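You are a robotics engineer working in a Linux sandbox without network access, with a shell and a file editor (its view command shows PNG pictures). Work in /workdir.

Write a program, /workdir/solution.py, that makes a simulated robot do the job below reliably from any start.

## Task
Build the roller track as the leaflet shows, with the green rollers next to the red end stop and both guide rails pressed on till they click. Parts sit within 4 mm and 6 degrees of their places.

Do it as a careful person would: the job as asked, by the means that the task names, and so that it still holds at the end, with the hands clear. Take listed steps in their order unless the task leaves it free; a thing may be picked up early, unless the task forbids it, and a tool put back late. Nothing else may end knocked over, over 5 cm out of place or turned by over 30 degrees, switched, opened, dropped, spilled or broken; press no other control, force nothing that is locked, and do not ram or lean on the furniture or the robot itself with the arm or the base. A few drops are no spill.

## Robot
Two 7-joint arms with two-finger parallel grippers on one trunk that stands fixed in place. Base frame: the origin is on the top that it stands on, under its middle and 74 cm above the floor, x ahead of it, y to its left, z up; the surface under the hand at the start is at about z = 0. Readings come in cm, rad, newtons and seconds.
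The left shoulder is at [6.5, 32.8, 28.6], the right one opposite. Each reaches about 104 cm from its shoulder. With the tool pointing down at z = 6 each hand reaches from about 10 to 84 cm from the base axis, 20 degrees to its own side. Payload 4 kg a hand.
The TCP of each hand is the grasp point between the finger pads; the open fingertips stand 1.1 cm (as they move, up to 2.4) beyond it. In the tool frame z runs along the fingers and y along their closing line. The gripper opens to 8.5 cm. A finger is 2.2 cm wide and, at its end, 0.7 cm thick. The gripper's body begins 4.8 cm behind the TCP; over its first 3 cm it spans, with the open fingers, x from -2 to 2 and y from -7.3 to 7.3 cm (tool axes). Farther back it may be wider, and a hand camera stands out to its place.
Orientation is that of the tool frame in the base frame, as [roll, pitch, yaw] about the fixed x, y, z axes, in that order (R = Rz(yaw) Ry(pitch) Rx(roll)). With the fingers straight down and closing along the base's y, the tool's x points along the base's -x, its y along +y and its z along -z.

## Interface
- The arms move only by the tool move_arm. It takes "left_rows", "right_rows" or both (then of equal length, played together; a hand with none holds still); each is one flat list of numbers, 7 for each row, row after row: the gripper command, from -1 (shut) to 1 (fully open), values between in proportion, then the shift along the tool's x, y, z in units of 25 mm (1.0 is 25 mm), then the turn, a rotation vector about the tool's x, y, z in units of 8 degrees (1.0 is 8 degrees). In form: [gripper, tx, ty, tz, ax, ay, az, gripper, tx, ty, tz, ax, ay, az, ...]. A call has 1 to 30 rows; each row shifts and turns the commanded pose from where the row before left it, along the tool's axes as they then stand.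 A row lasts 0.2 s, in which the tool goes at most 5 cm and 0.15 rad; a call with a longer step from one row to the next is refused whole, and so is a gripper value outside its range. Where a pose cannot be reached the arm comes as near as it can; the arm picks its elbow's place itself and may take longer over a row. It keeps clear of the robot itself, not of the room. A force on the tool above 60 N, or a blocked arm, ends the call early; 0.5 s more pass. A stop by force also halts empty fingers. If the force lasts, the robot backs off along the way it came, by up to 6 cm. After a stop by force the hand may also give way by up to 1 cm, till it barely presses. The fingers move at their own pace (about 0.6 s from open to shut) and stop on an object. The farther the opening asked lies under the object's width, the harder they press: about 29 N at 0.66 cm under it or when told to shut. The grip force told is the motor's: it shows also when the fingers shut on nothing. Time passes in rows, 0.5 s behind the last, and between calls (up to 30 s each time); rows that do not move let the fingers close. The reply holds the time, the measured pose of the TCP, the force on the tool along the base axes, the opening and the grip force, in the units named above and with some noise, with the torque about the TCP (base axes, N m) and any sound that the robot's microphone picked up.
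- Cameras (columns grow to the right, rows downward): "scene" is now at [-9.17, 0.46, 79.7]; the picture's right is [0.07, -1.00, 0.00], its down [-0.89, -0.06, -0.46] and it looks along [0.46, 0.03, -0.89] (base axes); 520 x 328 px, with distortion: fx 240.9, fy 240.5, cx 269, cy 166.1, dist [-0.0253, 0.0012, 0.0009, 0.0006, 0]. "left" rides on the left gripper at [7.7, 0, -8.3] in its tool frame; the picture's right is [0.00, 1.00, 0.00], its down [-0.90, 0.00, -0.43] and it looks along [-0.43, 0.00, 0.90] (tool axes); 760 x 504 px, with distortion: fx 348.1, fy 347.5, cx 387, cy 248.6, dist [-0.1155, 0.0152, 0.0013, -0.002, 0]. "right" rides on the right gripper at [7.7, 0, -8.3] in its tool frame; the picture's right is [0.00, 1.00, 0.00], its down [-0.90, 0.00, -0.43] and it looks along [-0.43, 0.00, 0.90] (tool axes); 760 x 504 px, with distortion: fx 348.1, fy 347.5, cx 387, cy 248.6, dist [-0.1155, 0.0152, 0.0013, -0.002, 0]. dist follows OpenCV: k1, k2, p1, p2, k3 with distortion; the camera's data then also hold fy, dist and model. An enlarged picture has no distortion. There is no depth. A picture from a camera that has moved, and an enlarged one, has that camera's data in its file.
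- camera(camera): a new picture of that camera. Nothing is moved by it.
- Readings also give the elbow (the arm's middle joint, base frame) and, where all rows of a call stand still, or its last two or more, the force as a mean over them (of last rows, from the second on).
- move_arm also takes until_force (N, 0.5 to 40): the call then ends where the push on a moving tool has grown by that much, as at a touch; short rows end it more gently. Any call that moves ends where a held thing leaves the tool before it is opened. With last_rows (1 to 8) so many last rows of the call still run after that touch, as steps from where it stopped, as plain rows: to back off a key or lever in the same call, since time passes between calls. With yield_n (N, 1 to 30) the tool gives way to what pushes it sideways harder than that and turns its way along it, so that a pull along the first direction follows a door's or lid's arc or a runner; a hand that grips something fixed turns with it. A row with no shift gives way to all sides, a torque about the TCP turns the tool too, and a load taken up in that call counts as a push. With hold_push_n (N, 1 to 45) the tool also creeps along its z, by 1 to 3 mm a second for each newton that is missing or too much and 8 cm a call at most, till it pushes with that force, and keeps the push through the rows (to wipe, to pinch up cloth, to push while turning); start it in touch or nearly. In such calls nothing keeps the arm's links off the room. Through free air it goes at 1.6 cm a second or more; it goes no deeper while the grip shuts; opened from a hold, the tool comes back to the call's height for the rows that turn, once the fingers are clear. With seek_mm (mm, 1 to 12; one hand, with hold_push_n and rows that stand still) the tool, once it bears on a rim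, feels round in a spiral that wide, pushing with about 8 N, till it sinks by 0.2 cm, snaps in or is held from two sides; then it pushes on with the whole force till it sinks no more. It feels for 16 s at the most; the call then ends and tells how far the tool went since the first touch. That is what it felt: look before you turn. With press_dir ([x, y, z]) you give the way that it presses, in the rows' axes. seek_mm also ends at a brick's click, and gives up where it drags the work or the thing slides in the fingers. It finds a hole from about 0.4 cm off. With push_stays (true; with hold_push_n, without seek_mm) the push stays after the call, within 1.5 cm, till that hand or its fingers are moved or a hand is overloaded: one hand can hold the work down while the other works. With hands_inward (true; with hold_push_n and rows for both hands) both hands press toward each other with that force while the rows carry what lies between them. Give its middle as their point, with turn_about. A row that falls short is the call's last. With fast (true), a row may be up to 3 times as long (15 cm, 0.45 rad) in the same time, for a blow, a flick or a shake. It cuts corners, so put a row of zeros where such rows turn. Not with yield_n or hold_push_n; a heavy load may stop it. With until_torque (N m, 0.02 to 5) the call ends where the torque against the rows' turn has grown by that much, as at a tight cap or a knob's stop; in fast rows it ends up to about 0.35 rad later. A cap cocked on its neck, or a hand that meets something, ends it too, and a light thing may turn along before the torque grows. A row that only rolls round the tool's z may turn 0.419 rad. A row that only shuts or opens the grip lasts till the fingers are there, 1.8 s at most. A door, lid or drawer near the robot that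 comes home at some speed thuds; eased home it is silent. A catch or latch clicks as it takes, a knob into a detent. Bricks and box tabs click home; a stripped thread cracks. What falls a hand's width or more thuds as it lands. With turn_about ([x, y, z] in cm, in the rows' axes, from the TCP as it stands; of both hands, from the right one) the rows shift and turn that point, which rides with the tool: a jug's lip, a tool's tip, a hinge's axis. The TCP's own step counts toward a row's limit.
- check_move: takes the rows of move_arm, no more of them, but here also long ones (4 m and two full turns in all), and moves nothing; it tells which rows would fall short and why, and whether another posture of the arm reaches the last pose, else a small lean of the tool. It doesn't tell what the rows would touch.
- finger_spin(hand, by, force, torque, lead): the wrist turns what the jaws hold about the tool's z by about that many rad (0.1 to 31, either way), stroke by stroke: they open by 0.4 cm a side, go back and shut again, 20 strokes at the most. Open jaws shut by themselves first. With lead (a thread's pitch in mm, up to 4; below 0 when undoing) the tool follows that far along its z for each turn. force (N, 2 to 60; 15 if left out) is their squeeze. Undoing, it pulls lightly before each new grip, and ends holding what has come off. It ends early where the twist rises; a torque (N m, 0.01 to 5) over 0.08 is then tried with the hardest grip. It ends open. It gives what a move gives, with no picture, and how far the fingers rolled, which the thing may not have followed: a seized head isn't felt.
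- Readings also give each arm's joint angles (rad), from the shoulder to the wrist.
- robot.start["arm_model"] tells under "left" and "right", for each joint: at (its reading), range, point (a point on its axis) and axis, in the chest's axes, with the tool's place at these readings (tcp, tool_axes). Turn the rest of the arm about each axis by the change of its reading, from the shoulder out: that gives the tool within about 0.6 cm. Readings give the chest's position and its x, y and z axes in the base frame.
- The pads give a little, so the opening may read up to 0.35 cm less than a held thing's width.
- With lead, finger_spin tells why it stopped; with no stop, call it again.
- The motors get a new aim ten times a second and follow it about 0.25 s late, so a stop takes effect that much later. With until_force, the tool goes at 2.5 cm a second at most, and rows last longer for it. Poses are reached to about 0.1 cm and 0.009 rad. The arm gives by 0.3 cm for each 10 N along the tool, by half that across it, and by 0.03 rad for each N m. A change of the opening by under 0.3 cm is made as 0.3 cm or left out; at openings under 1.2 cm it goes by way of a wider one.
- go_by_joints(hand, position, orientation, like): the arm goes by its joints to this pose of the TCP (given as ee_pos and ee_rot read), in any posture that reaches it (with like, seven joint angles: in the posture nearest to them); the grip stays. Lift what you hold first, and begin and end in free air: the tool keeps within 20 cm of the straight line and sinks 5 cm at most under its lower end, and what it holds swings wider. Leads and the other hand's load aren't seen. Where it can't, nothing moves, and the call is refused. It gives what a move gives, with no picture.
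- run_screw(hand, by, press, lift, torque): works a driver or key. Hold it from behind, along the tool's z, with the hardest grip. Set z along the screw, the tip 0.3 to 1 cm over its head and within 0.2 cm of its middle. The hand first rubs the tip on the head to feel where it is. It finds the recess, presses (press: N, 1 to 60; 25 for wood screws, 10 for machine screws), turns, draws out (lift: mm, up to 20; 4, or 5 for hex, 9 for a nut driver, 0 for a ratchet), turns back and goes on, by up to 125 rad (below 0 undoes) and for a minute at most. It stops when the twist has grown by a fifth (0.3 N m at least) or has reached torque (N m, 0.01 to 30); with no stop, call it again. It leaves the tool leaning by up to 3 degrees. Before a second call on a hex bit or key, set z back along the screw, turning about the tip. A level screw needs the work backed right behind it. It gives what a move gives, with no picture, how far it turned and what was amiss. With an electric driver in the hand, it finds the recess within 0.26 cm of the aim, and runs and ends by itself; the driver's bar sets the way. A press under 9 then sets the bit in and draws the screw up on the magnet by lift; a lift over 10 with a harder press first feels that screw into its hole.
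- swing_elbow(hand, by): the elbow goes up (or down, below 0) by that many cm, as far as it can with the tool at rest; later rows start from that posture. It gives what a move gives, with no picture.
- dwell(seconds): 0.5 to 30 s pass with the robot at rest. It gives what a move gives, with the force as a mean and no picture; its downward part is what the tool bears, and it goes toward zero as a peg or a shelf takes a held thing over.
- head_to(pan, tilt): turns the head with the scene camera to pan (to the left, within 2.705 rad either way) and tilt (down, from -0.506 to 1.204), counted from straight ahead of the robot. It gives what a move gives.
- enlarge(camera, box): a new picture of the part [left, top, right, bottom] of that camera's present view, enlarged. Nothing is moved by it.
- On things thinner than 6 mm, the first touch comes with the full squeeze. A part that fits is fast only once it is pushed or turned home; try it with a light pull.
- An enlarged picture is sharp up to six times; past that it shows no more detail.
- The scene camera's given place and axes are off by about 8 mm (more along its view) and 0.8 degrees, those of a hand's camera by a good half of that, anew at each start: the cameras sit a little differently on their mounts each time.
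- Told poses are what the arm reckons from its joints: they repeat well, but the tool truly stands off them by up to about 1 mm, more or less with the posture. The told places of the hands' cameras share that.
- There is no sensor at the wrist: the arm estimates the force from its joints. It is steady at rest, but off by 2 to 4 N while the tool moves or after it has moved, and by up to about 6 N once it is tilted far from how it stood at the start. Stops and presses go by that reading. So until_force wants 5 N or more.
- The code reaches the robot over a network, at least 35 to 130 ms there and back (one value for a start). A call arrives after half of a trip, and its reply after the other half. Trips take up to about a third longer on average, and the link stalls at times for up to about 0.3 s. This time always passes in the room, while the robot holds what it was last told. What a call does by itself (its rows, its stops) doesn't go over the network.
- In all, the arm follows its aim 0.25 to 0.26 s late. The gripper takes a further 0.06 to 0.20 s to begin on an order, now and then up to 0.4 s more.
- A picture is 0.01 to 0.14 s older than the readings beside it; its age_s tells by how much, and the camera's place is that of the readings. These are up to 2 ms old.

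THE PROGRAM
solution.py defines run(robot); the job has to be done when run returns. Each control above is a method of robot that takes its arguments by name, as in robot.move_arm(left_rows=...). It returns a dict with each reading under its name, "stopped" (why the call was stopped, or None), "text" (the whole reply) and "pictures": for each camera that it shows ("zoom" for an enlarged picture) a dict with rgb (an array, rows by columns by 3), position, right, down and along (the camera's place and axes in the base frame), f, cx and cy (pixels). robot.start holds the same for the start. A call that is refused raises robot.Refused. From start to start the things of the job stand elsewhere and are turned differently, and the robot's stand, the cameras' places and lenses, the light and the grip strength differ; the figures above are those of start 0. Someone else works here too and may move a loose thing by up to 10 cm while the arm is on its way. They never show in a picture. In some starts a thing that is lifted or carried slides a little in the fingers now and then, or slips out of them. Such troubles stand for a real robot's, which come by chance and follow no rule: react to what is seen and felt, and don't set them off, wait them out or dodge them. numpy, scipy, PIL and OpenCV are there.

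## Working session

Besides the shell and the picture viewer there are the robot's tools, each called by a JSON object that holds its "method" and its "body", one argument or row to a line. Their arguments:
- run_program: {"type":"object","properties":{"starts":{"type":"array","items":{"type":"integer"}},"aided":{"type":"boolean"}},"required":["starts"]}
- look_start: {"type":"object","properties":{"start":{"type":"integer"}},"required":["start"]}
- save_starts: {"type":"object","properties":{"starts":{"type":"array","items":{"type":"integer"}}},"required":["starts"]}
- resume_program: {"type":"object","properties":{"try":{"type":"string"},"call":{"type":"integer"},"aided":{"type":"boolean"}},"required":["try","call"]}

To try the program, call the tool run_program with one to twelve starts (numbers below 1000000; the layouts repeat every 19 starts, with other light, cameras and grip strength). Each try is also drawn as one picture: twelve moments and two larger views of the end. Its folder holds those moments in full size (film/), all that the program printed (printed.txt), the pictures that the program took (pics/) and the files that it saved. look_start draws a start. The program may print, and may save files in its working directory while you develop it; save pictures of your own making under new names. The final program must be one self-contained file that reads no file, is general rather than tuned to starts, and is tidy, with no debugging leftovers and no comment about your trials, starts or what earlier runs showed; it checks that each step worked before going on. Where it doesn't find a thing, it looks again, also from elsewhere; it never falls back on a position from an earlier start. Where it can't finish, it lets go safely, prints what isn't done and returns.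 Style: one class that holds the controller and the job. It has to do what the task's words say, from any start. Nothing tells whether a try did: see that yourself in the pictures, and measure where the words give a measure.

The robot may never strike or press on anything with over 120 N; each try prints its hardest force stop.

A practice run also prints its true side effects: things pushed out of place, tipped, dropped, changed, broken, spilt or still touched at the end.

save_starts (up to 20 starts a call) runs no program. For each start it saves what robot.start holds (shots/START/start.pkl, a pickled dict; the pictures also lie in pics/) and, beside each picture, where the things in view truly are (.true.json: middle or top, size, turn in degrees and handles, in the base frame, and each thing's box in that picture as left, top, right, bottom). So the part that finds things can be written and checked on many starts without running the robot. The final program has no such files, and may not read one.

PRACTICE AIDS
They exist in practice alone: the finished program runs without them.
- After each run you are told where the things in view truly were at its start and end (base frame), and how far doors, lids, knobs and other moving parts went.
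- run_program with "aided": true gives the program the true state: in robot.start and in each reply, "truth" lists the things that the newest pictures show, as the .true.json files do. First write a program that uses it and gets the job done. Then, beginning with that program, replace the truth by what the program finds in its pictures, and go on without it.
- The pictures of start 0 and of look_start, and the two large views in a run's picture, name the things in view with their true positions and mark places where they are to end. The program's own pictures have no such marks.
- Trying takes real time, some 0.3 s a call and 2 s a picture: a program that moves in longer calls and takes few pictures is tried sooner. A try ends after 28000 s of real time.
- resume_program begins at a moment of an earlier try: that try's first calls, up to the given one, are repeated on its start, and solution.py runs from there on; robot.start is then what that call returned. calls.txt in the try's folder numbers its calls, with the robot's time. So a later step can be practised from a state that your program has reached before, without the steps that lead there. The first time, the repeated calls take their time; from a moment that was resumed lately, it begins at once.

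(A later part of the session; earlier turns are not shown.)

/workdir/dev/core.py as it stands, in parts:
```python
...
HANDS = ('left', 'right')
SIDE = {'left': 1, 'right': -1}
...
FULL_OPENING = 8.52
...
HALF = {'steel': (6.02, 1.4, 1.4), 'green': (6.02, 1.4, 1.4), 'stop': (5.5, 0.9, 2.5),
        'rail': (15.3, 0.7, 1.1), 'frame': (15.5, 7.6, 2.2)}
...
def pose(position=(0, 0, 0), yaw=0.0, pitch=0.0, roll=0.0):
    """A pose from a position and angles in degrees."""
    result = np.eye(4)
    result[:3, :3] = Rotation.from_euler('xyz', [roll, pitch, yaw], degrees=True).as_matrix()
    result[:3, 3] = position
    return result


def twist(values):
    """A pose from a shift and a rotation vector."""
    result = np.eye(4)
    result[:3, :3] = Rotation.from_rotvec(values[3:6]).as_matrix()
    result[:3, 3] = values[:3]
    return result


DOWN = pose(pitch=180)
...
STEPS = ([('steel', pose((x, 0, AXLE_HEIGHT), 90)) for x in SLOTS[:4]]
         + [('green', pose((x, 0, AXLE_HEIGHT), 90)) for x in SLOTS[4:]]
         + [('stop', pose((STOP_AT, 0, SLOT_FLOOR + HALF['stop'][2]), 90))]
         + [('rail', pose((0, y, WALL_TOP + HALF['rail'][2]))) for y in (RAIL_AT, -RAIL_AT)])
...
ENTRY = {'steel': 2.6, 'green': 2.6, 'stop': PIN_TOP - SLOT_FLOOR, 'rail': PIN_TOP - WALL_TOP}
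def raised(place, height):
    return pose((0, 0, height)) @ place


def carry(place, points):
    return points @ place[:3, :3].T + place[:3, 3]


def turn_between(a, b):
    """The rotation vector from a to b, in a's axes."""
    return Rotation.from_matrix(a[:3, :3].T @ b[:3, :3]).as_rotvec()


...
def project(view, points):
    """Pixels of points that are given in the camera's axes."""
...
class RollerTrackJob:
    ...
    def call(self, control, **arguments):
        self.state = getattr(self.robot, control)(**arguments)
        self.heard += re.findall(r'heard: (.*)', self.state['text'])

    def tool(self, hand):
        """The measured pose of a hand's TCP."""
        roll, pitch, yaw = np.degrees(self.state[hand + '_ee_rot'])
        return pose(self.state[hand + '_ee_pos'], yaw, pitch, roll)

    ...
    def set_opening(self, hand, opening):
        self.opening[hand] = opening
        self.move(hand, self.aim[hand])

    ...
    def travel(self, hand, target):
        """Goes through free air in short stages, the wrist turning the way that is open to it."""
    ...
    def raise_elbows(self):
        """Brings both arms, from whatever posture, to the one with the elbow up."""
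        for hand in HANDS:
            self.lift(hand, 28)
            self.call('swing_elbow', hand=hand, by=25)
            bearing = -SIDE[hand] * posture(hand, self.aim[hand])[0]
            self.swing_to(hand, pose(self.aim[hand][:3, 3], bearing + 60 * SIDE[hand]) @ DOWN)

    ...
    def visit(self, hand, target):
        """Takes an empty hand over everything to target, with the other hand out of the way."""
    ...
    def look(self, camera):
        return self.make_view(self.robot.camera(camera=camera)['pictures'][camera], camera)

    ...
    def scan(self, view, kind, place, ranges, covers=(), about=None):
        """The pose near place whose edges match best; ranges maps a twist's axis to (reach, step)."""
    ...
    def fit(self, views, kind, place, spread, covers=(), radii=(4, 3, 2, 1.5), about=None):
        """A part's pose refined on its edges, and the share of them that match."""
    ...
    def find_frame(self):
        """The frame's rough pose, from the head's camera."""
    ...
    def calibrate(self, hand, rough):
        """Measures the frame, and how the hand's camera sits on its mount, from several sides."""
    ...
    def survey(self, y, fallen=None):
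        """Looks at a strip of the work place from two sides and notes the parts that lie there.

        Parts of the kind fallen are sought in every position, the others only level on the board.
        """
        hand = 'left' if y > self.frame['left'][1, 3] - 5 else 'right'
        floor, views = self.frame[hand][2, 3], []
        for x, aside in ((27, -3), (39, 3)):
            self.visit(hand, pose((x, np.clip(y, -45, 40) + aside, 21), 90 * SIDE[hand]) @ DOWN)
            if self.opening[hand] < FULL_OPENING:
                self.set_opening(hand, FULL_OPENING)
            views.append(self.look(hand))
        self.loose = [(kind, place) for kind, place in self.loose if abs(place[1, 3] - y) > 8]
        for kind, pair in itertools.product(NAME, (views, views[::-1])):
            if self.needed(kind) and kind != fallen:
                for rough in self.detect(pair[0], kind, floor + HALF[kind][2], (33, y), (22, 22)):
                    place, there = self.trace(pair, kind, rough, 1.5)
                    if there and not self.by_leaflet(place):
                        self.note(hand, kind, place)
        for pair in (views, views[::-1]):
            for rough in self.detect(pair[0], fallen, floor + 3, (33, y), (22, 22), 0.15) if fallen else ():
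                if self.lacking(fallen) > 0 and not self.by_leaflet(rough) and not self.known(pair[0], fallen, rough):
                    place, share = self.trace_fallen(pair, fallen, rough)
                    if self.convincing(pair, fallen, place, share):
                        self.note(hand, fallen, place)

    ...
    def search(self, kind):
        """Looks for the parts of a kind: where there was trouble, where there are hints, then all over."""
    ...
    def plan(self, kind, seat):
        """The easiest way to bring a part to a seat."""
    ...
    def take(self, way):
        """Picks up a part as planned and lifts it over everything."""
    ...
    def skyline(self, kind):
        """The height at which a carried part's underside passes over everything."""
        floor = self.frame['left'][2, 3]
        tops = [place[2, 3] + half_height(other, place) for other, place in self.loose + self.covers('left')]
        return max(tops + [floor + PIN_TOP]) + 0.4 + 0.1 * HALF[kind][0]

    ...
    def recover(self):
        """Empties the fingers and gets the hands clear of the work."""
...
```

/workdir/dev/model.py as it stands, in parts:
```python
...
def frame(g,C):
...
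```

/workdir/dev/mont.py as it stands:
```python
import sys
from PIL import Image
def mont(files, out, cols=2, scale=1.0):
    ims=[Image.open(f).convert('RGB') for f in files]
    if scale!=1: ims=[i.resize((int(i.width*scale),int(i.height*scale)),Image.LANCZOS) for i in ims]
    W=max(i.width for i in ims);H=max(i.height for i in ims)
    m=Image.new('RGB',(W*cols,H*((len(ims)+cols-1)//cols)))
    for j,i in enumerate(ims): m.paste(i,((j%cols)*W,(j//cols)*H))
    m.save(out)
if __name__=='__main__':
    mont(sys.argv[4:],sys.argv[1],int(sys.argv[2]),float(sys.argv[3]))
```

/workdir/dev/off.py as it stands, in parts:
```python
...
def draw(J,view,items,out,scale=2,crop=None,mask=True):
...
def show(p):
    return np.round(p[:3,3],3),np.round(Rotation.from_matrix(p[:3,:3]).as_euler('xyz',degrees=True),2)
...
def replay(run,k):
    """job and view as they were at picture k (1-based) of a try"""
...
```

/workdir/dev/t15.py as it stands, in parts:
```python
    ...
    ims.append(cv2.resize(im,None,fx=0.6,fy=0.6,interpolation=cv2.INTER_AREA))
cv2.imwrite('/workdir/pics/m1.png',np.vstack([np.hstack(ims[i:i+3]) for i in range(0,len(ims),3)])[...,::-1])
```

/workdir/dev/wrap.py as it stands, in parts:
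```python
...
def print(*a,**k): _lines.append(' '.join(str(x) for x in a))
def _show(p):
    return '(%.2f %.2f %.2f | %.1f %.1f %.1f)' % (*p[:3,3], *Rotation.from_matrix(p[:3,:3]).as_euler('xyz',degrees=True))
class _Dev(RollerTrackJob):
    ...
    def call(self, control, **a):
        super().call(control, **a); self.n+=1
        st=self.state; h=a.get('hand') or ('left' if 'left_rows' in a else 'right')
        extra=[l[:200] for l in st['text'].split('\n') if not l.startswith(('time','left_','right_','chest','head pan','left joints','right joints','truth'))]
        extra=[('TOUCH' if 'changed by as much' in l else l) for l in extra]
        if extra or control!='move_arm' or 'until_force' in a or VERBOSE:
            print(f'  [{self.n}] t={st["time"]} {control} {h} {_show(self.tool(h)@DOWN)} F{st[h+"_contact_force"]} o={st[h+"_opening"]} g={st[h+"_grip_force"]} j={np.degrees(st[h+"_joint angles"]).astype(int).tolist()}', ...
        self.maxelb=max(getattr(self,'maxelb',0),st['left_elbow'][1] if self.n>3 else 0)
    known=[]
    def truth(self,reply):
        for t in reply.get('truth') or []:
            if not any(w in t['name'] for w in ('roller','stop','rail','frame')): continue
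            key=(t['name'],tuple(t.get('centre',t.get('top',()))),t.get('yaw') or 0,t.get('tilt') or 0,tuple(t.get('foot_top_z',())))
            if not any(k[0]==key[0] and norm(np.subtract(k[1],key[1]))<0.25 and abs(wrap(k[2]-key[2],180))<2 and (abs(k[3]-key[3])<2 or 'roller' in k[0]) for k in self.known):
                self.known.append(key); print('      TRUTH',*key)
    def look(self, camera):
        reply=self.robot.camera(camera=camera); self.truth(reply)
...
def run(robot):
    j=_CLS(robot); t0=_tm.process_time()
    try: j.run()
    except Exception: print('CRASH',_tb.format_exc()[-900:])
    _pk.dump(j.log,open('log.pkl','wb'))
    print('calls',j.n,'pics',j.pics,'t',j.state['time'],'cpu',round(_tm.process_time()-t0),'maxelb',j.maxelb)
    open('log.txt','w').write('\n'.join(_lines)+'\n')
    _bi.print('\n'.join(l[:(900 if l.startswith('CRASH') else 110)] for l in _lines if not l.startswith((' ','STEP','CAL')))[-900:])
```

```bash
cd /workdir; sed -i 's/    known=\[\]/    seen_truth=[]/; s/self\.known/self.seen_truth/g' dev/wrap.py; sed -i "s/_tb.format_exc()\[-900:\]/_tb.format_exc()[-450:]/" dev/wrap.py; cat dev/core.py dev/wrap.py dev/drop2.py > solution.py; python3 -m py_compile solution.py && echo ok; wc -l dev/core.py
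```

```text
ok
1155 dev/core.py
```

{"method": "run_program", "body": {
  "starts": [3,4],
  "aided": true
}}

```text
start 3: the program ran to its end; ended at 490 s after 308 calls; force stops 0; side effects: none; picture: runs/018_start3/film.png
truly, at the start (base frame, cm): steel roller middle [32.5, 35.0, 2.6], turned 0.0 degrees; steel roller middle [44.5, 35.0, 2.6], turned 0.0 degrees; steel roller middle [32.5, -29.5, 2.6], turned 0.0 degrees; steel roller middle [44.5, -29.5, 2.6], turned 0.0 degrees; green brake roller middle [38.8, 32.2, 2.6], turned -9.0 degrees; green brake roller middle [38.5, -29.5, 2.6], turned 0.0 degrees; end stop middle [26.5, 35.0, 3.7], turned 0.0 degrees; guide rail middle [33.5, -14.5, 2.3], turned 0.0 degrees; guide rail middle [33.5, -18.9, 2.3], turned 0.0 degrees; brown work board middle [32.5, 5.0, 0.9], turned -90.0 degrees; track frame middle [32.5, 15.0, 4.1], turned 0.0 degrees; leaflet middle [59.9, 8.0, 13.3], turned -90.0 degrees
truly, at the end (base frame, cm): steel roller middle [30.2, 14.9, 4.6], turned 0.0 degrees; steel roller middle [25.9, 14.9, 4.6], turned 0.0 degrees; steel roller middle [21.4, 14.8, 4.6], turned 0.0 degrees; steel roller middle [42.4, -25.7, 3.2], turned 1.0 degrees; green brake roller middle [38.8, 32.2, 2.6], turned -9.0 degrees; green brake roller middle [38.5, -29.6, 2.6], turned 0.0 degrees; end stop middle [26.5, 35.0, 3.7], turned 0.0 degrees; guide rail middle [33.5, -14.5, 2.3], turned 0.0 degrees; guide rail middle [33.5, -18.9, 2.3], turned 0.0 degrees; orange t-shirt middle [59.7, -34.8, 4.0], its own corners (two of the hem, then the upper outer ends) [[55.3, -35.4, 0.6], [59.8, -35.5, 0.5], [65.2, -42.5, 0.5], [58.4, -23.7, 0.5]], the middle of its top edge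 [64.4, -33.2, 0.6], 19% lying open; white clothes tub middle [59.9, -34.0, 3.8], turned -90.0 degrees; bundle of card pads middle [60.6, 57.0, 1.4], turned -87.0 degrees; track frame middle [32.5, 14.9, 4.1], turned 0.0 degrees; leaflet middle [59.9, 8.0, 13.3], turned -90.0 degrees
Setback: forced steel
Setback: the steel roller is not where it was
Setback: forced steel
Setback: forced steel
Setback: the steel roller is not where it was
Setback: the steel roller is not where it was
Setback: the steel roller is not where it was
Setback: the steel roller is not where it was
Setback: the steel roller is not where it was
Setback: the steel roller is not where it was
Setback: the steel roller is not where it was
Setback: the steel roller is not where it was
Giving up: it has been tried too often
Not done: steel roller of step 4, green roller of step 5, green roller of step 6, end stop of step 7, guide ra
calls 308 pics 84 t 489.5 cpu 111 maxelb 35.81

start 4: the program ran to its end; ended at 480 s after 262 calls; force stops 0; side effects: none; picture: runs/018_start4/film.png
truly, at the start (base frame, cm): steel roller middle [32.5, 35.0, 2.6], turned 0.0 degrees; steel roller middle [44.5, 35.0, 2.6], turned 0.0 degrees; steel roller middle [32.5, -29.5, 2.6], turned 0.0 degrees; steel roller middle [44.5, -29.5, 2.6], turned 0.0 degrees; green brake roller middle [38.5, 35.0, 2.6], turned 0.0 degrees; green brake roller middle [38.5, -29.5, 2.6], turned 0.0 degrees; end stop middle [26.5, 35.0, 3.7], turned 0.0 degrees; guide rail middle [33.5, -14.5, 2.3], turned 0.0 degrees; guide rail middle [33.5, -18.9, 2.3], turned 0.0 degrees; leaflet middle [60.1, 7.4, 13.3], turned -90.0 degrees; brown work board middle [32.5, 5.0, 0.9], turned -90.0 degrees; track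 frame middle [32.5, 15.0, 4.1], turned 0.0 degrees; bundle of card pads middle [60.6, 57.0, 1.4], turned -87.0 degrees; orange t-shirt middle [59.7, -34.7, 4.0], its own corners (two of the hem, then the upper outer ends) [[55.3, -35.4, 0.6], [59.8, -35.5, 0.5], [65.2, -42.5, 0.5], [58.4, -23.7, 0.5]], the middle of its top edge [64.4, -33.2, 0.6], 19% lying open; white clothes tub middle [59.9, -34.0, 3.8], turned -90.0 degrees
truly, at the end (base frame, cm): steel roller middle [30.3, 14.9, 4.6], turned 0.0 degrees; steel roller middle [41.6, 31.0, 2.6], turned 0.0 degrees; steel roller middle [25.8, 14.9, 4.6], turned 0.0 degrees; steel roller middle [21.5, 14.9, 4.6], turned -180.0 degrees; green brake roller middle [38.5, 35.1, 2.6], turned 0.0 degrees; green brake roller middle [38.5, -29.5, 2.6], turned 0.0 degrees; end stop middle [26.5, 35.0, 3.7], turned 0.0 degrees; guide rail middle [33.5, -14.5, 2.3], turned 0.0 degrees; guide rail middle [33.5, -18.9, 2.3], turned 0.0 degrees; orange t-shirt middle [59.7, -34.7, 4.0], its own corners (two of the hem, then the upper outer ends) [[55.3, -35.4, 0.6], [59.8, -35.5, 0.5], [65.2, -42.5, 0.5], [58.4, -23.7, 0.5]], the middle of its top edge [64.4, -33.2, 0.6], 19% lying open; white clothes tub middle [59.9, -34.0, 3.8], turned -90.0 degrees; bundle of card pads middle [60.6, 57.0, 1.4], turned -87.0 degrees; track frame middle [32.5, 15.0, 4.1], turned 0.0 degrees; leaflet middle [60.1, 7.4, 13.3], turned -90.0 degrees
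Setback: forced steel
Setback: forced steel
Setback: it is not clear how the steel roller sits in the fingers
Setback: forced steel
Setback: the fingers do not get round the steel roller
Setback: the fingers do not get round the steel roller
Setback: the fingers do not get round the steel roller
Setback: the fingers do not get round the steel roller
Setback: the fingers do not get round the steel roller
Setback: the fingers do not get round the steel roller
Setback: the fingers do not get round the steel roller
Setback: the fingers do not get round the steel roller
Giving up: it has been tried too often
Not done: steel roller of step 4, green roller of step 5, green roller of step 6, end stop of step 7, guide ra
calls 262 pics 70 t 480.0 cpu 63 maxelb 35.98
```

```bash
cd /workdir; cat > dev/ev.sh <<'EOF'
# ev.sh run pattern before after [maxmatches] [width]
grep -v "loose \[\|go_by_joints\|misfit" /workdir/runs/$1/log.txt | sed -e 's/ j=\[[^]]*\]//' -e 's/ frame (.*//' -e 's/the commanded pose is.*//' -e 's/ t=[0-9.]*//' -e 's/  */ /g' | grep -m${5:-1} -B$3 -A$4 -- "$2" | cut -c1-${6:-135}
EOF
sh dev/ev.sh 018_start3 "forced" 1 30; echo; sh dev/ev.sh 018_start4 "not clear" 9 3;  sh dev/ev.sh 018_start4 "not get round" 22 10
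```

```text
 DROP steel share 0.17 (39.82 -20.49 10.83 | 0.1 -0.1 -89.9)
Setback: forced steel
STEP 0 steel t 118.8
 SURVEY (np.float64(-20.49),) {'fallen': 'steel'}
 TRUTH steel roller (42.4, -25.7, 3.2) 1.0 6 (1.0, 5.3)
 [64] PIC 19 right (26.98 -23.49 20.99 | 0.1 0.0 -89.9)
 [66] PIC 20 right (39.02 -17.46 20.93 | -0.1 -0.0 -89.8)
 green (38.56 -29.52 2.57 | -0.0 0.0 90.1) share 0.88 col 1.00 ok
 green (38.56 -29.52 2.57 | -0.0 0.0 90.1) share 0.88 col 1.00 ok
 rail (33.55 -18.88 2.30 | -0.2 0.0 0.0) share 0.89 col 0.98 ok
 rail (33.54 -14.51 2.31 | 0.2 0.0 0.1) share 0.95 col 0.89 ok
 rail (33.55 -18.88 2.30 | 0.2 -0.0 -180.0) share 0.89 col 0.98 ok
 rail (33.54 -14.51 2.31 | 0.2 0.0 0.1) share 0.96 col 0.89 ok
 steel (42.09 -25.83 3.70 | 1.6 -0.2 86.8) share 0.57 col 0.98 ok
 take right steel (42.09 -25.83 3.70 | -25.0 0.2 -93.2) grip (0.00 0.00 1.50 | 0.0 -0.0 0.0) open 4.199999999999999 cost -30.9 
 [68] move_arm right (45.84 -26.11 11.83 | -25.1 0.1 -93.2) F[2.5, -0.8, 3.2] o=8.47 g=0.0
 [70] PIC 21 right (45.85 -26.11 11.86 | -25.1 0.1 -93.2)
 steel (42.35 -25.64 3.71 | -25.0 0.2 -90.2) share 0.61 col 0.84 ok
 [72] move_arm right (42.94 -25.62 5.06 | -25.1 0.1 -90.4) F[0.5, -0.1, 1.0] o=4.2 g=0.0
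 [73] PIC 22 right (42.94 -25.62 5.06 | -25.1 0.1 -90.4)
 steel (42.42 -25.78 3.68 | -25.0 0.3 -89.6) share 0.31 col 0.90 NO
Setback: the steel roller is not where it was
STEP 0 steel t 141.5
 SURVEY (np.float64(-25.62),) {'fallen': 'steel'}
 [78] PIC 23 right (26.99 -28.63 20.99 | -0.2 -0.2 -90.0)
 [80] PIC 24 right (39.04 -22.61 20.95 | -0.2 0.1 -90.0)
 green (38.52 -29.54 2.55 | -0.0 0.0 90.0) share 0.86 col 1.00 ok
 green (38.52 -29.54 2.55 | -0.0 0.0 90.0) share 0.82 col 1.00 ok
 rail (33.52 -18.87 2.27 | 0.1 0.1 0.0) share 0.88 col 0.73 ok
 rail (33.52 -18.87 2.27 | 0.1 0.1 0.0) share 0.88 col 0.73 ok
 rail (33.51 -14.50 2.29 | -0.0 0.1 0.1) share 0.99 col 0.42 ok
 steel (42.61 -25.75 2.79 | -6.5 -1.0 87.3) share 0.64 col 1.00 ok

 take right steel (31.90 -25.97 2.78 | 0.0 4.0 -90.4) grip (-1.50 0.00 1.50 | 0.0 -0.0 0.0) open 4.199999999999999 cost 0.2 
 [112] move_arm right (31.85 -25.13 11.86 | -0.2 3.9 -90.3) F[0.6, 1.2, 1.8] o=8.48 g=0.0
 [114] PIC 33 right (31.92 -25.12 11.90 | -0.1 3.9 -90.4)
 steel (31.77 -25.92 2.81 | 0.0 4.0 -90.0) share 0.85 col 0.97 ok
 [117] move_arm right (31.70 -24.51 4.45 | -0.2 3.9 -89.9) F[-2.2, 2.0, -0.2] o=4.19 g=0.1
 [118] PIC 34 right (31.70 -24.51 4.45 | -0.2 3.9 -89.9)
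 steel (31.75 -25.97 2.89 | 0.0 4.0 -89.9) share 0.57 col 1.00 ok
 TRUTH steel roller (31.8, -25.8, 10.0) 0 6 (7.9, 12.1)
 [121] PIC 35 right (31.78 -24.58 11.33 | -0.2 3.9 -89.9)
Setback: it is not clear how the steel roller sits in the fingers
 [123] move_arm right (32.41 -27.95 3.80 | 0.2 -0.3 -90.0) F[-0.5, 1.2, 0.3] o=2.72 g=42.6 TOUCH
STEP 1 steel t 247.3
 take right steel (32.41 -29.52 2.61 | 0.0 0.0 -89.8) grip (0.00 0.00 1.50 | 0.0 -0.0 0.0) open 4.199999999999999 cost -2.8 
 [178] PIC 50 left (32.47 35.00 10.86 | 0.2 -0.0 90.0)
 inhand (0.00 -0.02 1.54 | -0.0 0.1 -0.2) at (32.45 35.00 9.32 | 0.2 -0.1 90.2) sh [0.91, 0.92, 0.92]
 TRUTH steel roller (30.3, 14.9, 9.3) 0 0 (7.9, 10.6)
 [181] PIC 51 left (30.33 14.94 10.81 | 0.1 -0.0 89.9)
 inhand (0.00 -0.02 1.54 | -0.0 0.1 -0.2) at (30.30 14.94 9.27 | 0.2 -0.1 90.1) sh [0.92, 0.89, 0.89]
 TRUTH steel roller (30.3, 15.0, 7.8) 0 0 (6.5, 9.2)
 [183] PIC 52 left (30.28 14.94 9.37 | 0.1 0.0 90.0)
 inhand (0.00 -0.02 1.53 | -0.0 0.0 -0.2) at (30.25 14.94 7.84 | 0.2 -0.0 90.2) sh [0.79, 0.89, 0.89]
 [184] move_arm left (30.31 14.94 6.18 | 0.1 0.0 90.0) F[-1.1, -0.8, -0.4] o=2.72 g=42.7 TOUCH
 TRUTH steel roller (30.3, 14.9, 4.6) 0 0 (3.2, 6.0)
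 [185] PIC 53 left (30.31 14.94 6.18 | 0.1 0.0 90.0)
 inhand (-0.00 -0.02 1.54 | -0.0 0.0 -0.3) at (30.29 14.94 4.64 | 0.2 -0.0 90.3) sh [0.78, 0.94, 0.94]
 [188] PIC 54 left (30.28 14.98 15.01 | 0.0 0.1 90.0)
 steel (30.27 14.92 4.65 | -0.0 -0.4 90.2) share 0.88 col 1.00 ok
STEP 3 steel t 336.4
 take left steel (41.55 31.16 2.52 | 0.0 -0.2 90.7) grip (0.00 0.00 1.50 | 0.0 -0.0 0.0) open 3.4 cost 29.8 
 [191] move_arm left (41.55 31.14 11.55 | 0.1 0.0 90.5) F[-0.3, 0.2, -0.8] o=3.52 g=0.0
 [193] PIC 55 left (41.55 31.14 11.52 | 0.1 0.0 90.5)
 steel (41.56 31.13 2.54 | -0.0 -0.2 90.5) share 0.95 col 1.00 ok
 [195] move_arm left (41.65 31.12 5.97 | -0.0 -0.1 90.5) F[0.8, 0.7, -0.4] o=3.26 g=0.2 TOUCH
 [196] PIC 56 left (41.65 31.12 5.97 | -0.0 -0.1 90.5)
 steel (41.57 31.07 2.60 | -0.0 -0.2 90.5) share 0.97 col 1.00 ok
Setback: the fingers do not get round the steel roller
STEP 3 steel t 349.2
 take left steel (41.57 31.07 2.60 | 0.0 -0.2 90.5) grip (-1.50 0.00 1.50 | 0.0 -0.0 0.0) open 3.4 cost 30.8 
 [199] move_arm left (41.58 29.54 11.63 | -0.0 0.0 90.5) F[1.4, -0.4, 1.1] o=3.26 g=0.0
 [201] PIC 57 left (41.57 29.55 11.63 | -0.0 0.0 90.5)
 steel (41.55 31.07 2.61 | 0.0 -0.2 90.5) share 0.84 col 1.00 ok
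 [203] move_arm left (41.65 29.54 5.90 | -0.0 -0.1 90.5) F[0.7, -0.9, 0.9] o=3.26 g=0.1 TOUCH
 [204] PIC 58 left (41.65 29.54 5.90 | -0.0 -0.1 90.5)
 steel (41.55 31.06 2.63 | 0.0 -0.1 90.5) share 0.94 col 1.00 ok
Setback: the fingers do not get round the steel roller
STEP 3 steel t 359.4
```

```bash
cd /workdir/dev; export OMP_NUM_THREADS=1; cat > t19.py <<'EOF'
from off import *
from mont import mont
J,v=replay('018_start4',35)
p=v.tool@J.held.place
draw(J,v,[('steel',p)],'/workdir/pics/a.png',2,(230,0,530,400))
q,s=J.fit([v],'steel',p,(2,0.1,2,0.005,0.5,0.01),about=v.tool); print(show(p),show(q),s)
sl=J.scan(v,'steel',p,{0: (2.0, 0.1), 2: (1.2, 0.2), 4: (0.28, 0.0175)}, about=v.tool)
q,s=J.fit([v],'steel',sl,(2,0.1,2,0.005,0.5,0.01),about=v.tool); print(show(sl),show(q),s)
draw(J,v,[('steel',q)],'/workdir/pics/b.png',2,(230,0,530,400))
mont(['/workdir/pics/a.png','/workdir/pics/b.png'],'/workdir/pics/m1.png',2)
fs=[]
for k in (19,20):
    J,v=replay('018_start3',k)
    p=pose((42.4,-25.7,3.2),91,-6)
    c=project(v,carry(inv(v.pose),p[:3,3])).astype(int)
    draw(J,v,[('steel',p)],f'/workdir/pics/c{k}.png',4,(c[0]-75,c[1]-75,c[0]+75,c[1]+65)); fs.append(f'/workdir/pics/c{k}.png')
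mont(fs,'/workdir/pics/m2.png',2)
EOF
python3 t19.py
```

```text
(array([ 31.825, -26.034,   9.735]), array([ -0.21,   4.  , -89.87])) (array([ 31.763, -25.979,   9.856]), array([ -0.2 ,   4.73, -89.63])) 0.5277777777777778
(array([ 31.825, -26.034,   9.735]), array([ -0.21,   4.  , -89.87])) (array([ 31.763, -25.979,   9.856]), array([ -0.2 ,   4.73, -89.63])) 0.5277777777777778
```

View /workdir/pics/m1.png

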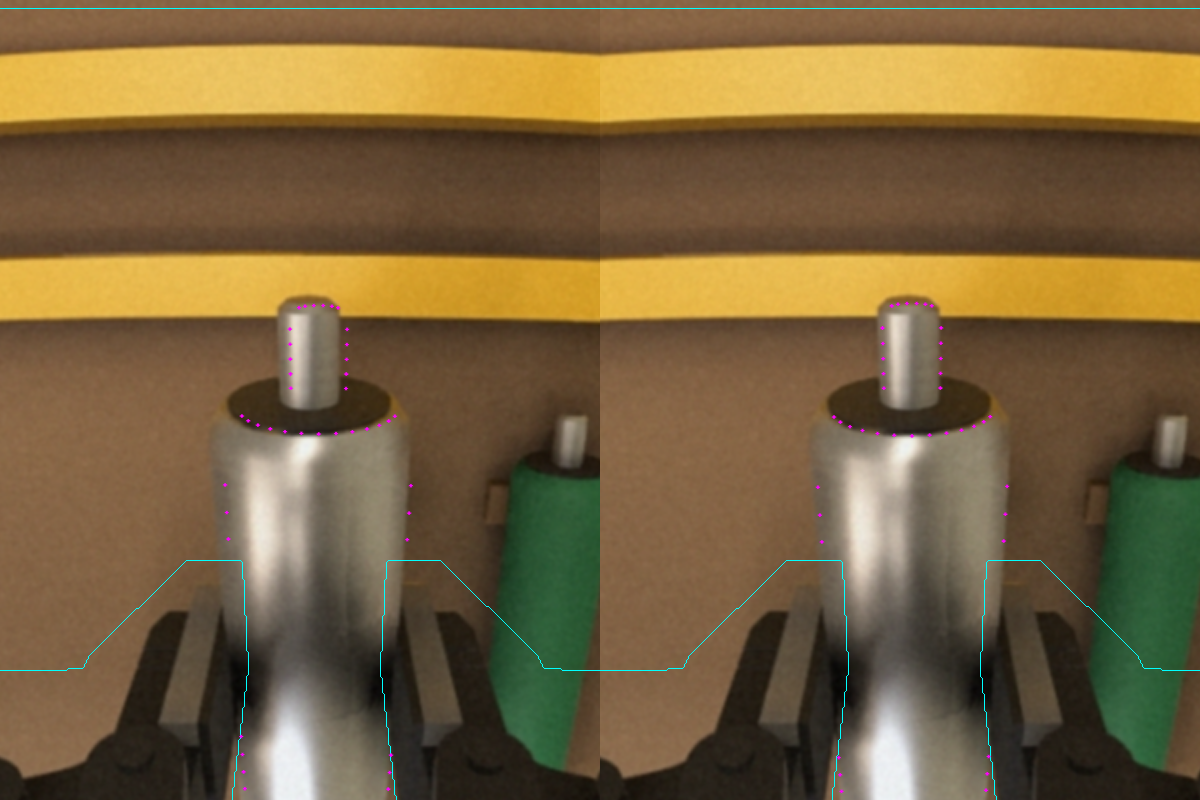

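View /workdir/pics/m2.png

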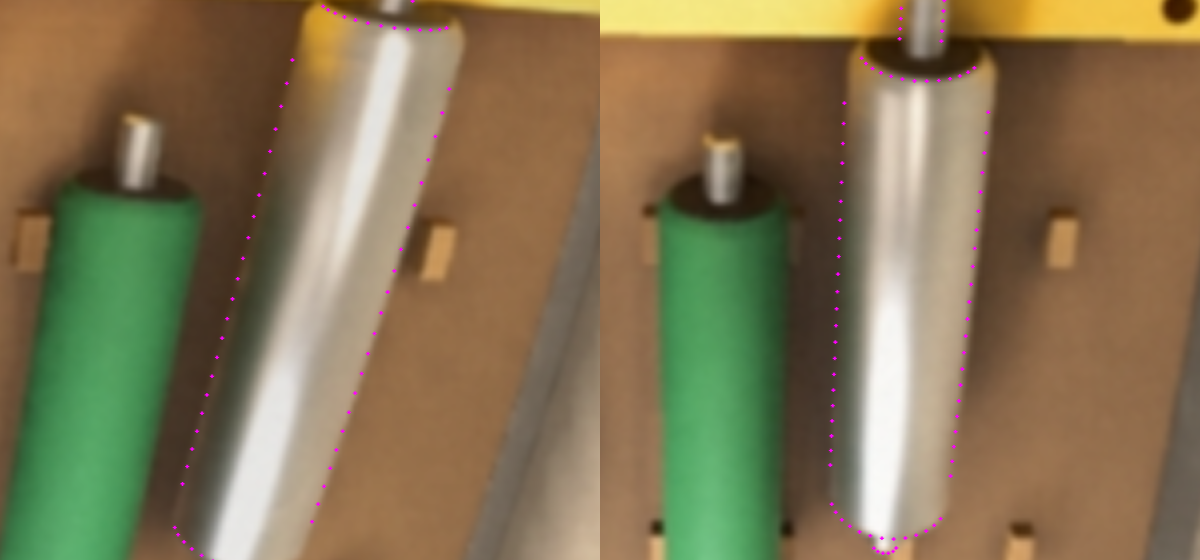

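```bash
cd /workdir; cat > dev/drop1.py <<'EOF'

class _Drop(_Dev):
    def drop(self, seat, share):
        held=self.held; hand,kind=held.hand,held.kind
        place=self.frame[hand]@seat
        goal=raised(place,max(ENTRY[kind]+1.7,self.skyline(kind)-place[2,3]+HALF[kind][2]))@inv(held.place)
        start=self.aim[hand]
        def at(f):
            p=start@twist(np.r_[0,0,0,f*turn_between(start,goal)]); p[:3,3]=start[:3,3]+f*(goal[:3,3]-start[:3,3]); return p
        L=norm(goal[:3,3]-start[:3,3]); v=1.7
        f0=max(share-5*v/L,0)
        if f0>0: self.travel(hand,at(f0))
        a=self.aim[hand]; step=inv(a)@at(f0+v/L)
        rv=Rotation.from_matrix(step[:3,:3]).as_rotvec()
        op=2*(held.width+0.4)/FULL_OPENING-1
        rows=[[-1 if r<2 else op,*(step[:3,3]/2.5),*(rv/np.radians(8))] for r in range(6)]
        self.call('move_arm',**{hand+'_rows':np.ravel(rows).tolist()})
        self.aim[hand]=self.tool(hand); self.opening[hand]=held.width+0.4; self.held=None
        print(' DROP',kind,'share %.2f'%share,_show(self.tool(hand)@DOWN))
        y=self.tool(hand)[1,3]
        hand = 'left' if y > self.frame['left'][1, 3] - 5 else 'right'
        for x, aside in ((27, -3), (39, 3)):
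            self.visit(hand, pose((x, np.clip(y, -45, 40) + aside, 21), 90 * SIDE[hand]) @ DOWN)
            if self.opening[hand] < FULL_OPENING: self.set_opening(hand, FULL_OPENING)
            self.look(hand)
    def run(self):
        rng=np.random.default_rng(5+int(abs(self.robot.start['pictures']['scene']['position'][0])*1000))
        self.raise_elbows()
        rough=self.find_frame()
        for hand in HANDS: self.calibrate(hand,rough)
        self.search('steel')
        for step in range(9):
            kind,seat=STEPS[step]
            try:
                way=self.plan(kind,seat); self.take(way)
                self.drop(way.seat,rng.uniform(0.15,1.0))
            except (RuntimeError,LookupError) as e:
                print(' Setback',e)
                try: self.recover()
                except RuntimeError: pass
_CLS=_Drop
EOF
cat dev/core.py dev/wrap.py dev/drop1.py > solution.py; python3 -m py_compile solution.py && echo ok
```

```text
ok
```

{"method": "run_program", "body": {
  "starts": [1,3,5,6,10],
  "aided": true
}}

```text
start 1: the program ran to its end; ended at 322 s after 211 calls; force stops 0; side effects: none; picture: runs/019_start1/film.png
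truly, at the start (base frame, cm): steel roller middle [32.5, 35.0, 2.6], turned 0.0 degrees; steel roller middle [44.5, 35.0, 2.6], turned 0.0 degrees; steel roller middle [32.5, -29.5, 2.6], turned 0.0 degrees; steel roller middle [44.5, -29.5, 2.6], turned 0.0 degrees; green brake roller middle [38.5, 35.0, 2.6], turned 0.0 degrees; green brake roller middle [38.5, -29.5, 2.6], turned 0.0 degrees; end stop middle [26.5, 35.0, 3.7], turned 0.0 degrees; guide rail middle [31.4, -14.1, 2.3], turned -178.0 degrees; guide rail middle [33.5, -18.9, 2.3], turned 0.0 degrees; brown work board middle [32.5, 5.0, 0.9], turned -90.0 degrees; leaflet middle [59.9, 8.0, 13.3], turned -90.0 degrees; track frame middle [32.5, 15.0, 4.1], turned 0.0 degrees; bundle of card pads middle [60.6, 57.0, 1.4], turned -87.0 degrees
truly, at the end (base frame, cm): steel roller middle [34.0, 25.0, 5.4], turned -15.0 degrees; steel roller middle [41.5, 31.6, 2.6], turned 0.0 degrees; steel roller middle [32.2, -24.2, 3.8], turned 1.0 degrees; steel roller middle [24.7, 10.8, 5.8], turned 2.0 degrees; green brake roller middle [38.5, 35.0, 2.6], turned 0.0 degrees; green brake roller middle [41.7, 0.0, 2.6], turned 3.0 degrees; end stop middle [38.2, 27.1, 5.4], turned -1.0 degrees; guide rail middle [34.8, -16.8, 2.3], turned -178.0 degrees; guide rail middle [33.5, -18.9, 2.3], turned 0.0 degrees; brown work board middle [32.5, 5.0, 0.9], turned -90.0 degrees; bundle of card pads middle [60.6, 57.0, 1.4], turned -87.0 degrees; track frame middle [32.5, 15.0, 4.1], turned 0.0 degrees; orange t-shirt middle [59.7, -34.8, 4.0], its own corners (two of the hem, then the upper outer ends) [[55.3, -35.4, 0.6], [59.8, -35.5, 0.5], [65.2, -42.5, 0.5], [58.4, -23.7, 0.5]], the middle of its top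 edge [64.4, -33.2, 0.6], 19% lying open; white clothes tub middle [59.9, -34.0, 3.8], turned -90.0 degrees; leaflet middle [59.9, 8.0, 13.3], turned -90.0 degrees
calls 211 pics 51 t 321.8 cpu 35 maxelb 35.81

start 3: the program ran to its end; ended at 361 s after 237 calls; force stops 0; side effects: none; picture: runs/019_start3/film.png
truly, at the start (base frame, cm): steel roller middle [32.5, 35.0, 2.6], turned 0.0 degrees; steel roller middle [44.5, 35.0, 2.6], turned 0.0 degrees; steel roller middle [32.5, -29.5, 2.6], turned 0.0 degrees; steel roller middle [44.5, -29.5, 2.6], turned 0.0 degrees; green brake roller middle [38.8, 32.2, 2.6], turned -9.0 degrees; green brake roller middle [38.5, -29.5, 2.6], turned 0.0 degrees; end stop middle [26.5, 35.0, 3.7], turned 0.0 degrees; guide rail middle [33.5, -14.5, 2.3], turned 0.0 degrees; guide rail middle [33.5, -18.9, 2.3], turned 0.0 degrees; brown work board middle [32.5, 5.0, 0.9], turned -90.0 degrees; track frame middle [32.5, 15.0, 4.1], turned 0.0 degrees; leaflet middle [59.9, 8.0, 13.3], turned -90.0 degrees
truly, at the end (base frame, cm): steel roller middle [32.5, 30.1, 2.6], turned -3.0 degrees; steel roller middle [39.8, 28.8, 5.0], turned -4.0 degrees; steel roller middle [31.1, -0.5, 2.6], turned 0.0 degrees; steel roller middle [24.3, 11.1, 5.7], turned 1.0 degrees; green brake roller middle [38.8, 32.2, 2.6], turned -9.0 degrees; green brake roller middle [38.4, -24.8, 2.6], turned -1.0 degrees; end stop middle [43.7, 17.4, 6.2], turned 2.0 degrees; guide rail middle [33.4, -0.6, 4.7], turned 0.0 degrees; guide rail middle [33.2, -4.5, 4.8], turned 1.0 degrees; brown work board middle [32.5, 5.0, 0.9], turned -90.0 degrees; track frame middle [32.5, 15.0, 4.1], turned 0.0 degrees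; leaflet middle [59.9, 8.0, 13.3], turned -90.0 degrees; bundle of card pads middle [60.6, 57.0, 1.4], turned -87.0 degrees
calls 237 pics 57 t 361.4 cpu 37 maxelb 35.72

start 5: the program ran to its end; ended at 363 s after 222 calls; force stops 0; side effects: none; picture: runs/019_start5/film.png
truly, at the start (base frame, cm): steel roller middle [32.5, 35.0, 2.6], turned 0.0 degrees; steel roller middle [44.5, 35.0, 2.6], turned 0.0 degrees; steel roller middle [32.5, -29.5, 2.6], turned 0.0 degrees; steel roller middle [44.5, -29.5, 2.6], turned 0.0 degrees; green brake roller middle [38.5, 35.0, 2.6], turned 0.0 degrees; green brake roller middle [38.5, -29.5, 2.6], turned 0.0 degrees; end stop middle [26.5, 35.0, 3.7], turned 0.0 degrees; guide rail middle [33.5, -14.5, 2.3], turned 0.0 degrees; guide rail middle [33.5, -18.9, 2.3], turned 0.0 degrees; leaflet middle [59.9, 8.0, 13.3], turned -90.0 degrees; brown work board middle [32.5, 5.0, 0.9], turned -90.0 degrees; track frame middle [32.5, 15.0, 4.1], turned 0.0 degrees; bundle of card pads middle [60.6, 57.0, 1.4], turned -87.0 degrees; orange t-shirt middle [60.1, -34.3, 4.0], its own corners (two of the hem, then the upper outer ends) [[55.7, -35.0, 0.6], [60.2, -35.0, 0.5], [65.7, -41.9, 0.5], [58.6, -23.3, 0.5]], the middle of its top edge [64.7, -32.6, 0.6], 19% lying open; white clothes tub middle [60.2, -33.5, 3.8], turned -89.0 degrees
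truly, at the end (base frame, cm): steel roller middle [33.1, 26.3, 5.1], turned 16.0 degrees; steel roller middle [41.5, 30.9, 2.6], turned 177.0 degrees; steel roller middle [33.5, -6.4, 2.6], turned -165.0 degrees; steel roller middle [41.4, -24.6, 2.6], turned 0.0 degrees; green brake roller middle [38.5, 35.0, 2.6], turned 0.0 degrees; green brake roller middle [38.5, -29.5, 2.6], turned 0.0 degrees; end stop middle [27.2, 31.7, 3.7], turned -51.0 degrees; guide rail middle [32.7, 3.0, 2.3], turned -4.0 degrees; guide rail middle [35.7, -8.8, 4.8], turned -1.0 degrees; brown work board middle [32.5, 5.0, 0.9], turned -90.0 degrees; track frame middle [32.5, 15.0, 4.1], turned 0.0 degrees; leaflet middle [59.9, 8.0, 13.3], turned -90.0 degrees; bundle of card pads middle [60.6, 57.0, 1.4], turned -87.0 degrees; orange t-shirt middle [60.1, -34.3, 4.0], its own corners (two of the hem, then the upper outer ends) [[55.7, -35.0, 0.6], [60.2, -35.0, 0.5], [65.7, -41.9, 0.5], [58.6, -23.3, 0.5]], the middle of its top edge [64.7, -32.6, 0.6], 19% lying open; white clothes tub middle [60.2, -33.5, 3.8], turned -89.0 degrees
calls 222 pics 54 t 362.5 cpu 35 maxelb 36.0

start 6: the program ran to its end; ended at 398 s after 243 calls; force stops 0; side effects: none; picture: runs/019_start6/film.png
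truly, at the start (base frame, cm): steel roller middle [32.5, 35.0, 2.6], turned 0.0 degrees; steel roller middle [44.5, 35.0, 2.6], turned 0.0 degrees; steel roller middle [32.5, -29.5, 2.6], turned 0.0 degrees; steel roller middle [44.5, -29.5, 2.6], turned 0.0 degrees; green brake roller middle [38.5, 32.4, 2.6], turned 3.0 degrees; green brake roller middle [38.5, -29.5, 2.6], turned 0.0 degrees; end stop middle [26.5, 35.0, 3.7], turned 0.0 degrees; guide rail middle [33.5, -14.5, 2.3], turned 0.0 degrees; guide rail middle [33.5, -18.9, 2.3], turned 0.0 degrees; brown work board middle [32.5, 5.0, 0.9], turned -90.0 degrees; leaflet middle [59.9, 8.0, 13.3], turned -90.0 degrees; track frame middle [32.5, 15.0, 4.1], turned 0.0 degrees; bundle of card pads middle [60.6, 57.0, 1.4], turned -87.0 degrees
truly, at the end (base frame, cm): steel roller middle [32.5, 30.1, 2.6], turned 2.0 degrees; steel roller middle [45.9, 35.5, 2.6], turned -122.0 degrees; steel roller middle [26.6, 2.5, 2.6], turned 129.0 degrees; steel roller middle [24.3, 11.3, 5.6], turned -1.0 degrees; green brake roller middle [38.5, 32.4, 2.6], turned 3.0 degrees; green brake roller middle [41.2, -6.5, 2.6], turned -1.0 degrees; end stop middle [42.4, 18.6, 6.7], turned 2.0 degrees; guide rail middle [33.0, -4.5, 4.1], turned 0.0 degrees; guide rail middle [32.9, -6.6, 4.1], turned -1.0 degrees; brown work board middle [32.5, 5.0, 0.9], turned -90.0 degrees; track frame middle [32.5, 15.0, 4.1], turned 0.0 degrees; leaflet middle [59.9, 8.0, 13.3], turned -90.0 degrees; bundle of card pads middle [60.6, 57.0, 1.4], turned -87.0 degrees; orange t-shirt middle [60.1, -30.0, 4.0], its own corners (two of the hem, then the upper outer ends) [[55.7, -30.5, 0.6], [60.2, -30.8, 0.5], [65.4, -37.9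, 0.5], [59.1, -19.0, 0.5]], the middle of its top edge [64.8, -28.6, 0.6], 19% lying open; white clothes tub middle [60.3, -29.3, 3.8], turned -92.0 degrees
calls 243 pics 57 t 397.5 cpu 36 maxelb 36.71

start 10: the program ran to its end; ended at 399 s after 252 calls; force stops 0; side effects: none; picture: runs/019_start10/film.png
truly, at the start (base frame, cm): steel roller middle [32.5, 35.0, 2.6], turned 0.0 degrees; steel roller middle [44.5, 35.0, 2.6], turned 0.0 degrees; steel roller middle [32.5, -29.5, 2.6], turned 0.0 degrees; steel roller middle [44.5, -29.5, 2.6], turned 0.0 degrees; green brake roller middle [38.5, 35.0, 2.6], turned 0.0 degrees; green brake roller middle [38.5, -29.5, 2.6], turned 0.0 degrees; end stop middle [26.5, 35.0, 3.7], turned 0.0 degrees; guide rail middle [33.5, -14.5, 2.3], turned 0.0 degrees; guide rail middle [33.5, -18.9, 2.3], turned 0.0 degrees; bundle of card pads middle [60.6, 57.0, 1.4], turned -87.0 degrees; brown work board middle [32.5, 5.0, 0.9], turned -90.0 degrees; leaflet middle [59.9, 8.0, 13.3], turned -90.0 degrees; track frame middle [32.5, 15.0, 4.1], turned 0.0 degrees
truly, at the end (base frame, cm): steel roller middle [32.5, 28.1, 4.7], turned 7.0 degrees; steel roller middle [41.9, 28.9, 3.8], turned -168.0 degrees; steel roller middle [28.3, -0.9, 2.6], turned -3.0 degrees; steel roller middle [44.3, -28.1, 2.6], turned -58.0 degrees; green brake roller middle [35.5, 30.3, 2.6], turned 173.0 degrees; green brake roller middle [42.3, 7.1, 7.0], turned -7.0 degrees; end stop middle [43.0, 18.1, 6.5], turned -5.0 degrees; guide rail middle [32.6, 13.0, 7.9], turned -2.0 degrees; guide rail middle [32.6, 5.0, 6.7], turned -2.0 degrees; track frame middle [32.5, 15.0, 4.1], turned 0.0 degrees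; brown work board middle [32.5, 5.0, 0.9], turned -90.0 degrees; leaflet middle [59.9, 8.0, 13.3], turned -90.0 degrees; bundle of card pads middle [60.6, 57.0, 1.4], turned -87.0 degrees
calls 252 pics 60 t 398.5 cpu 40 maxelb 46.21
```

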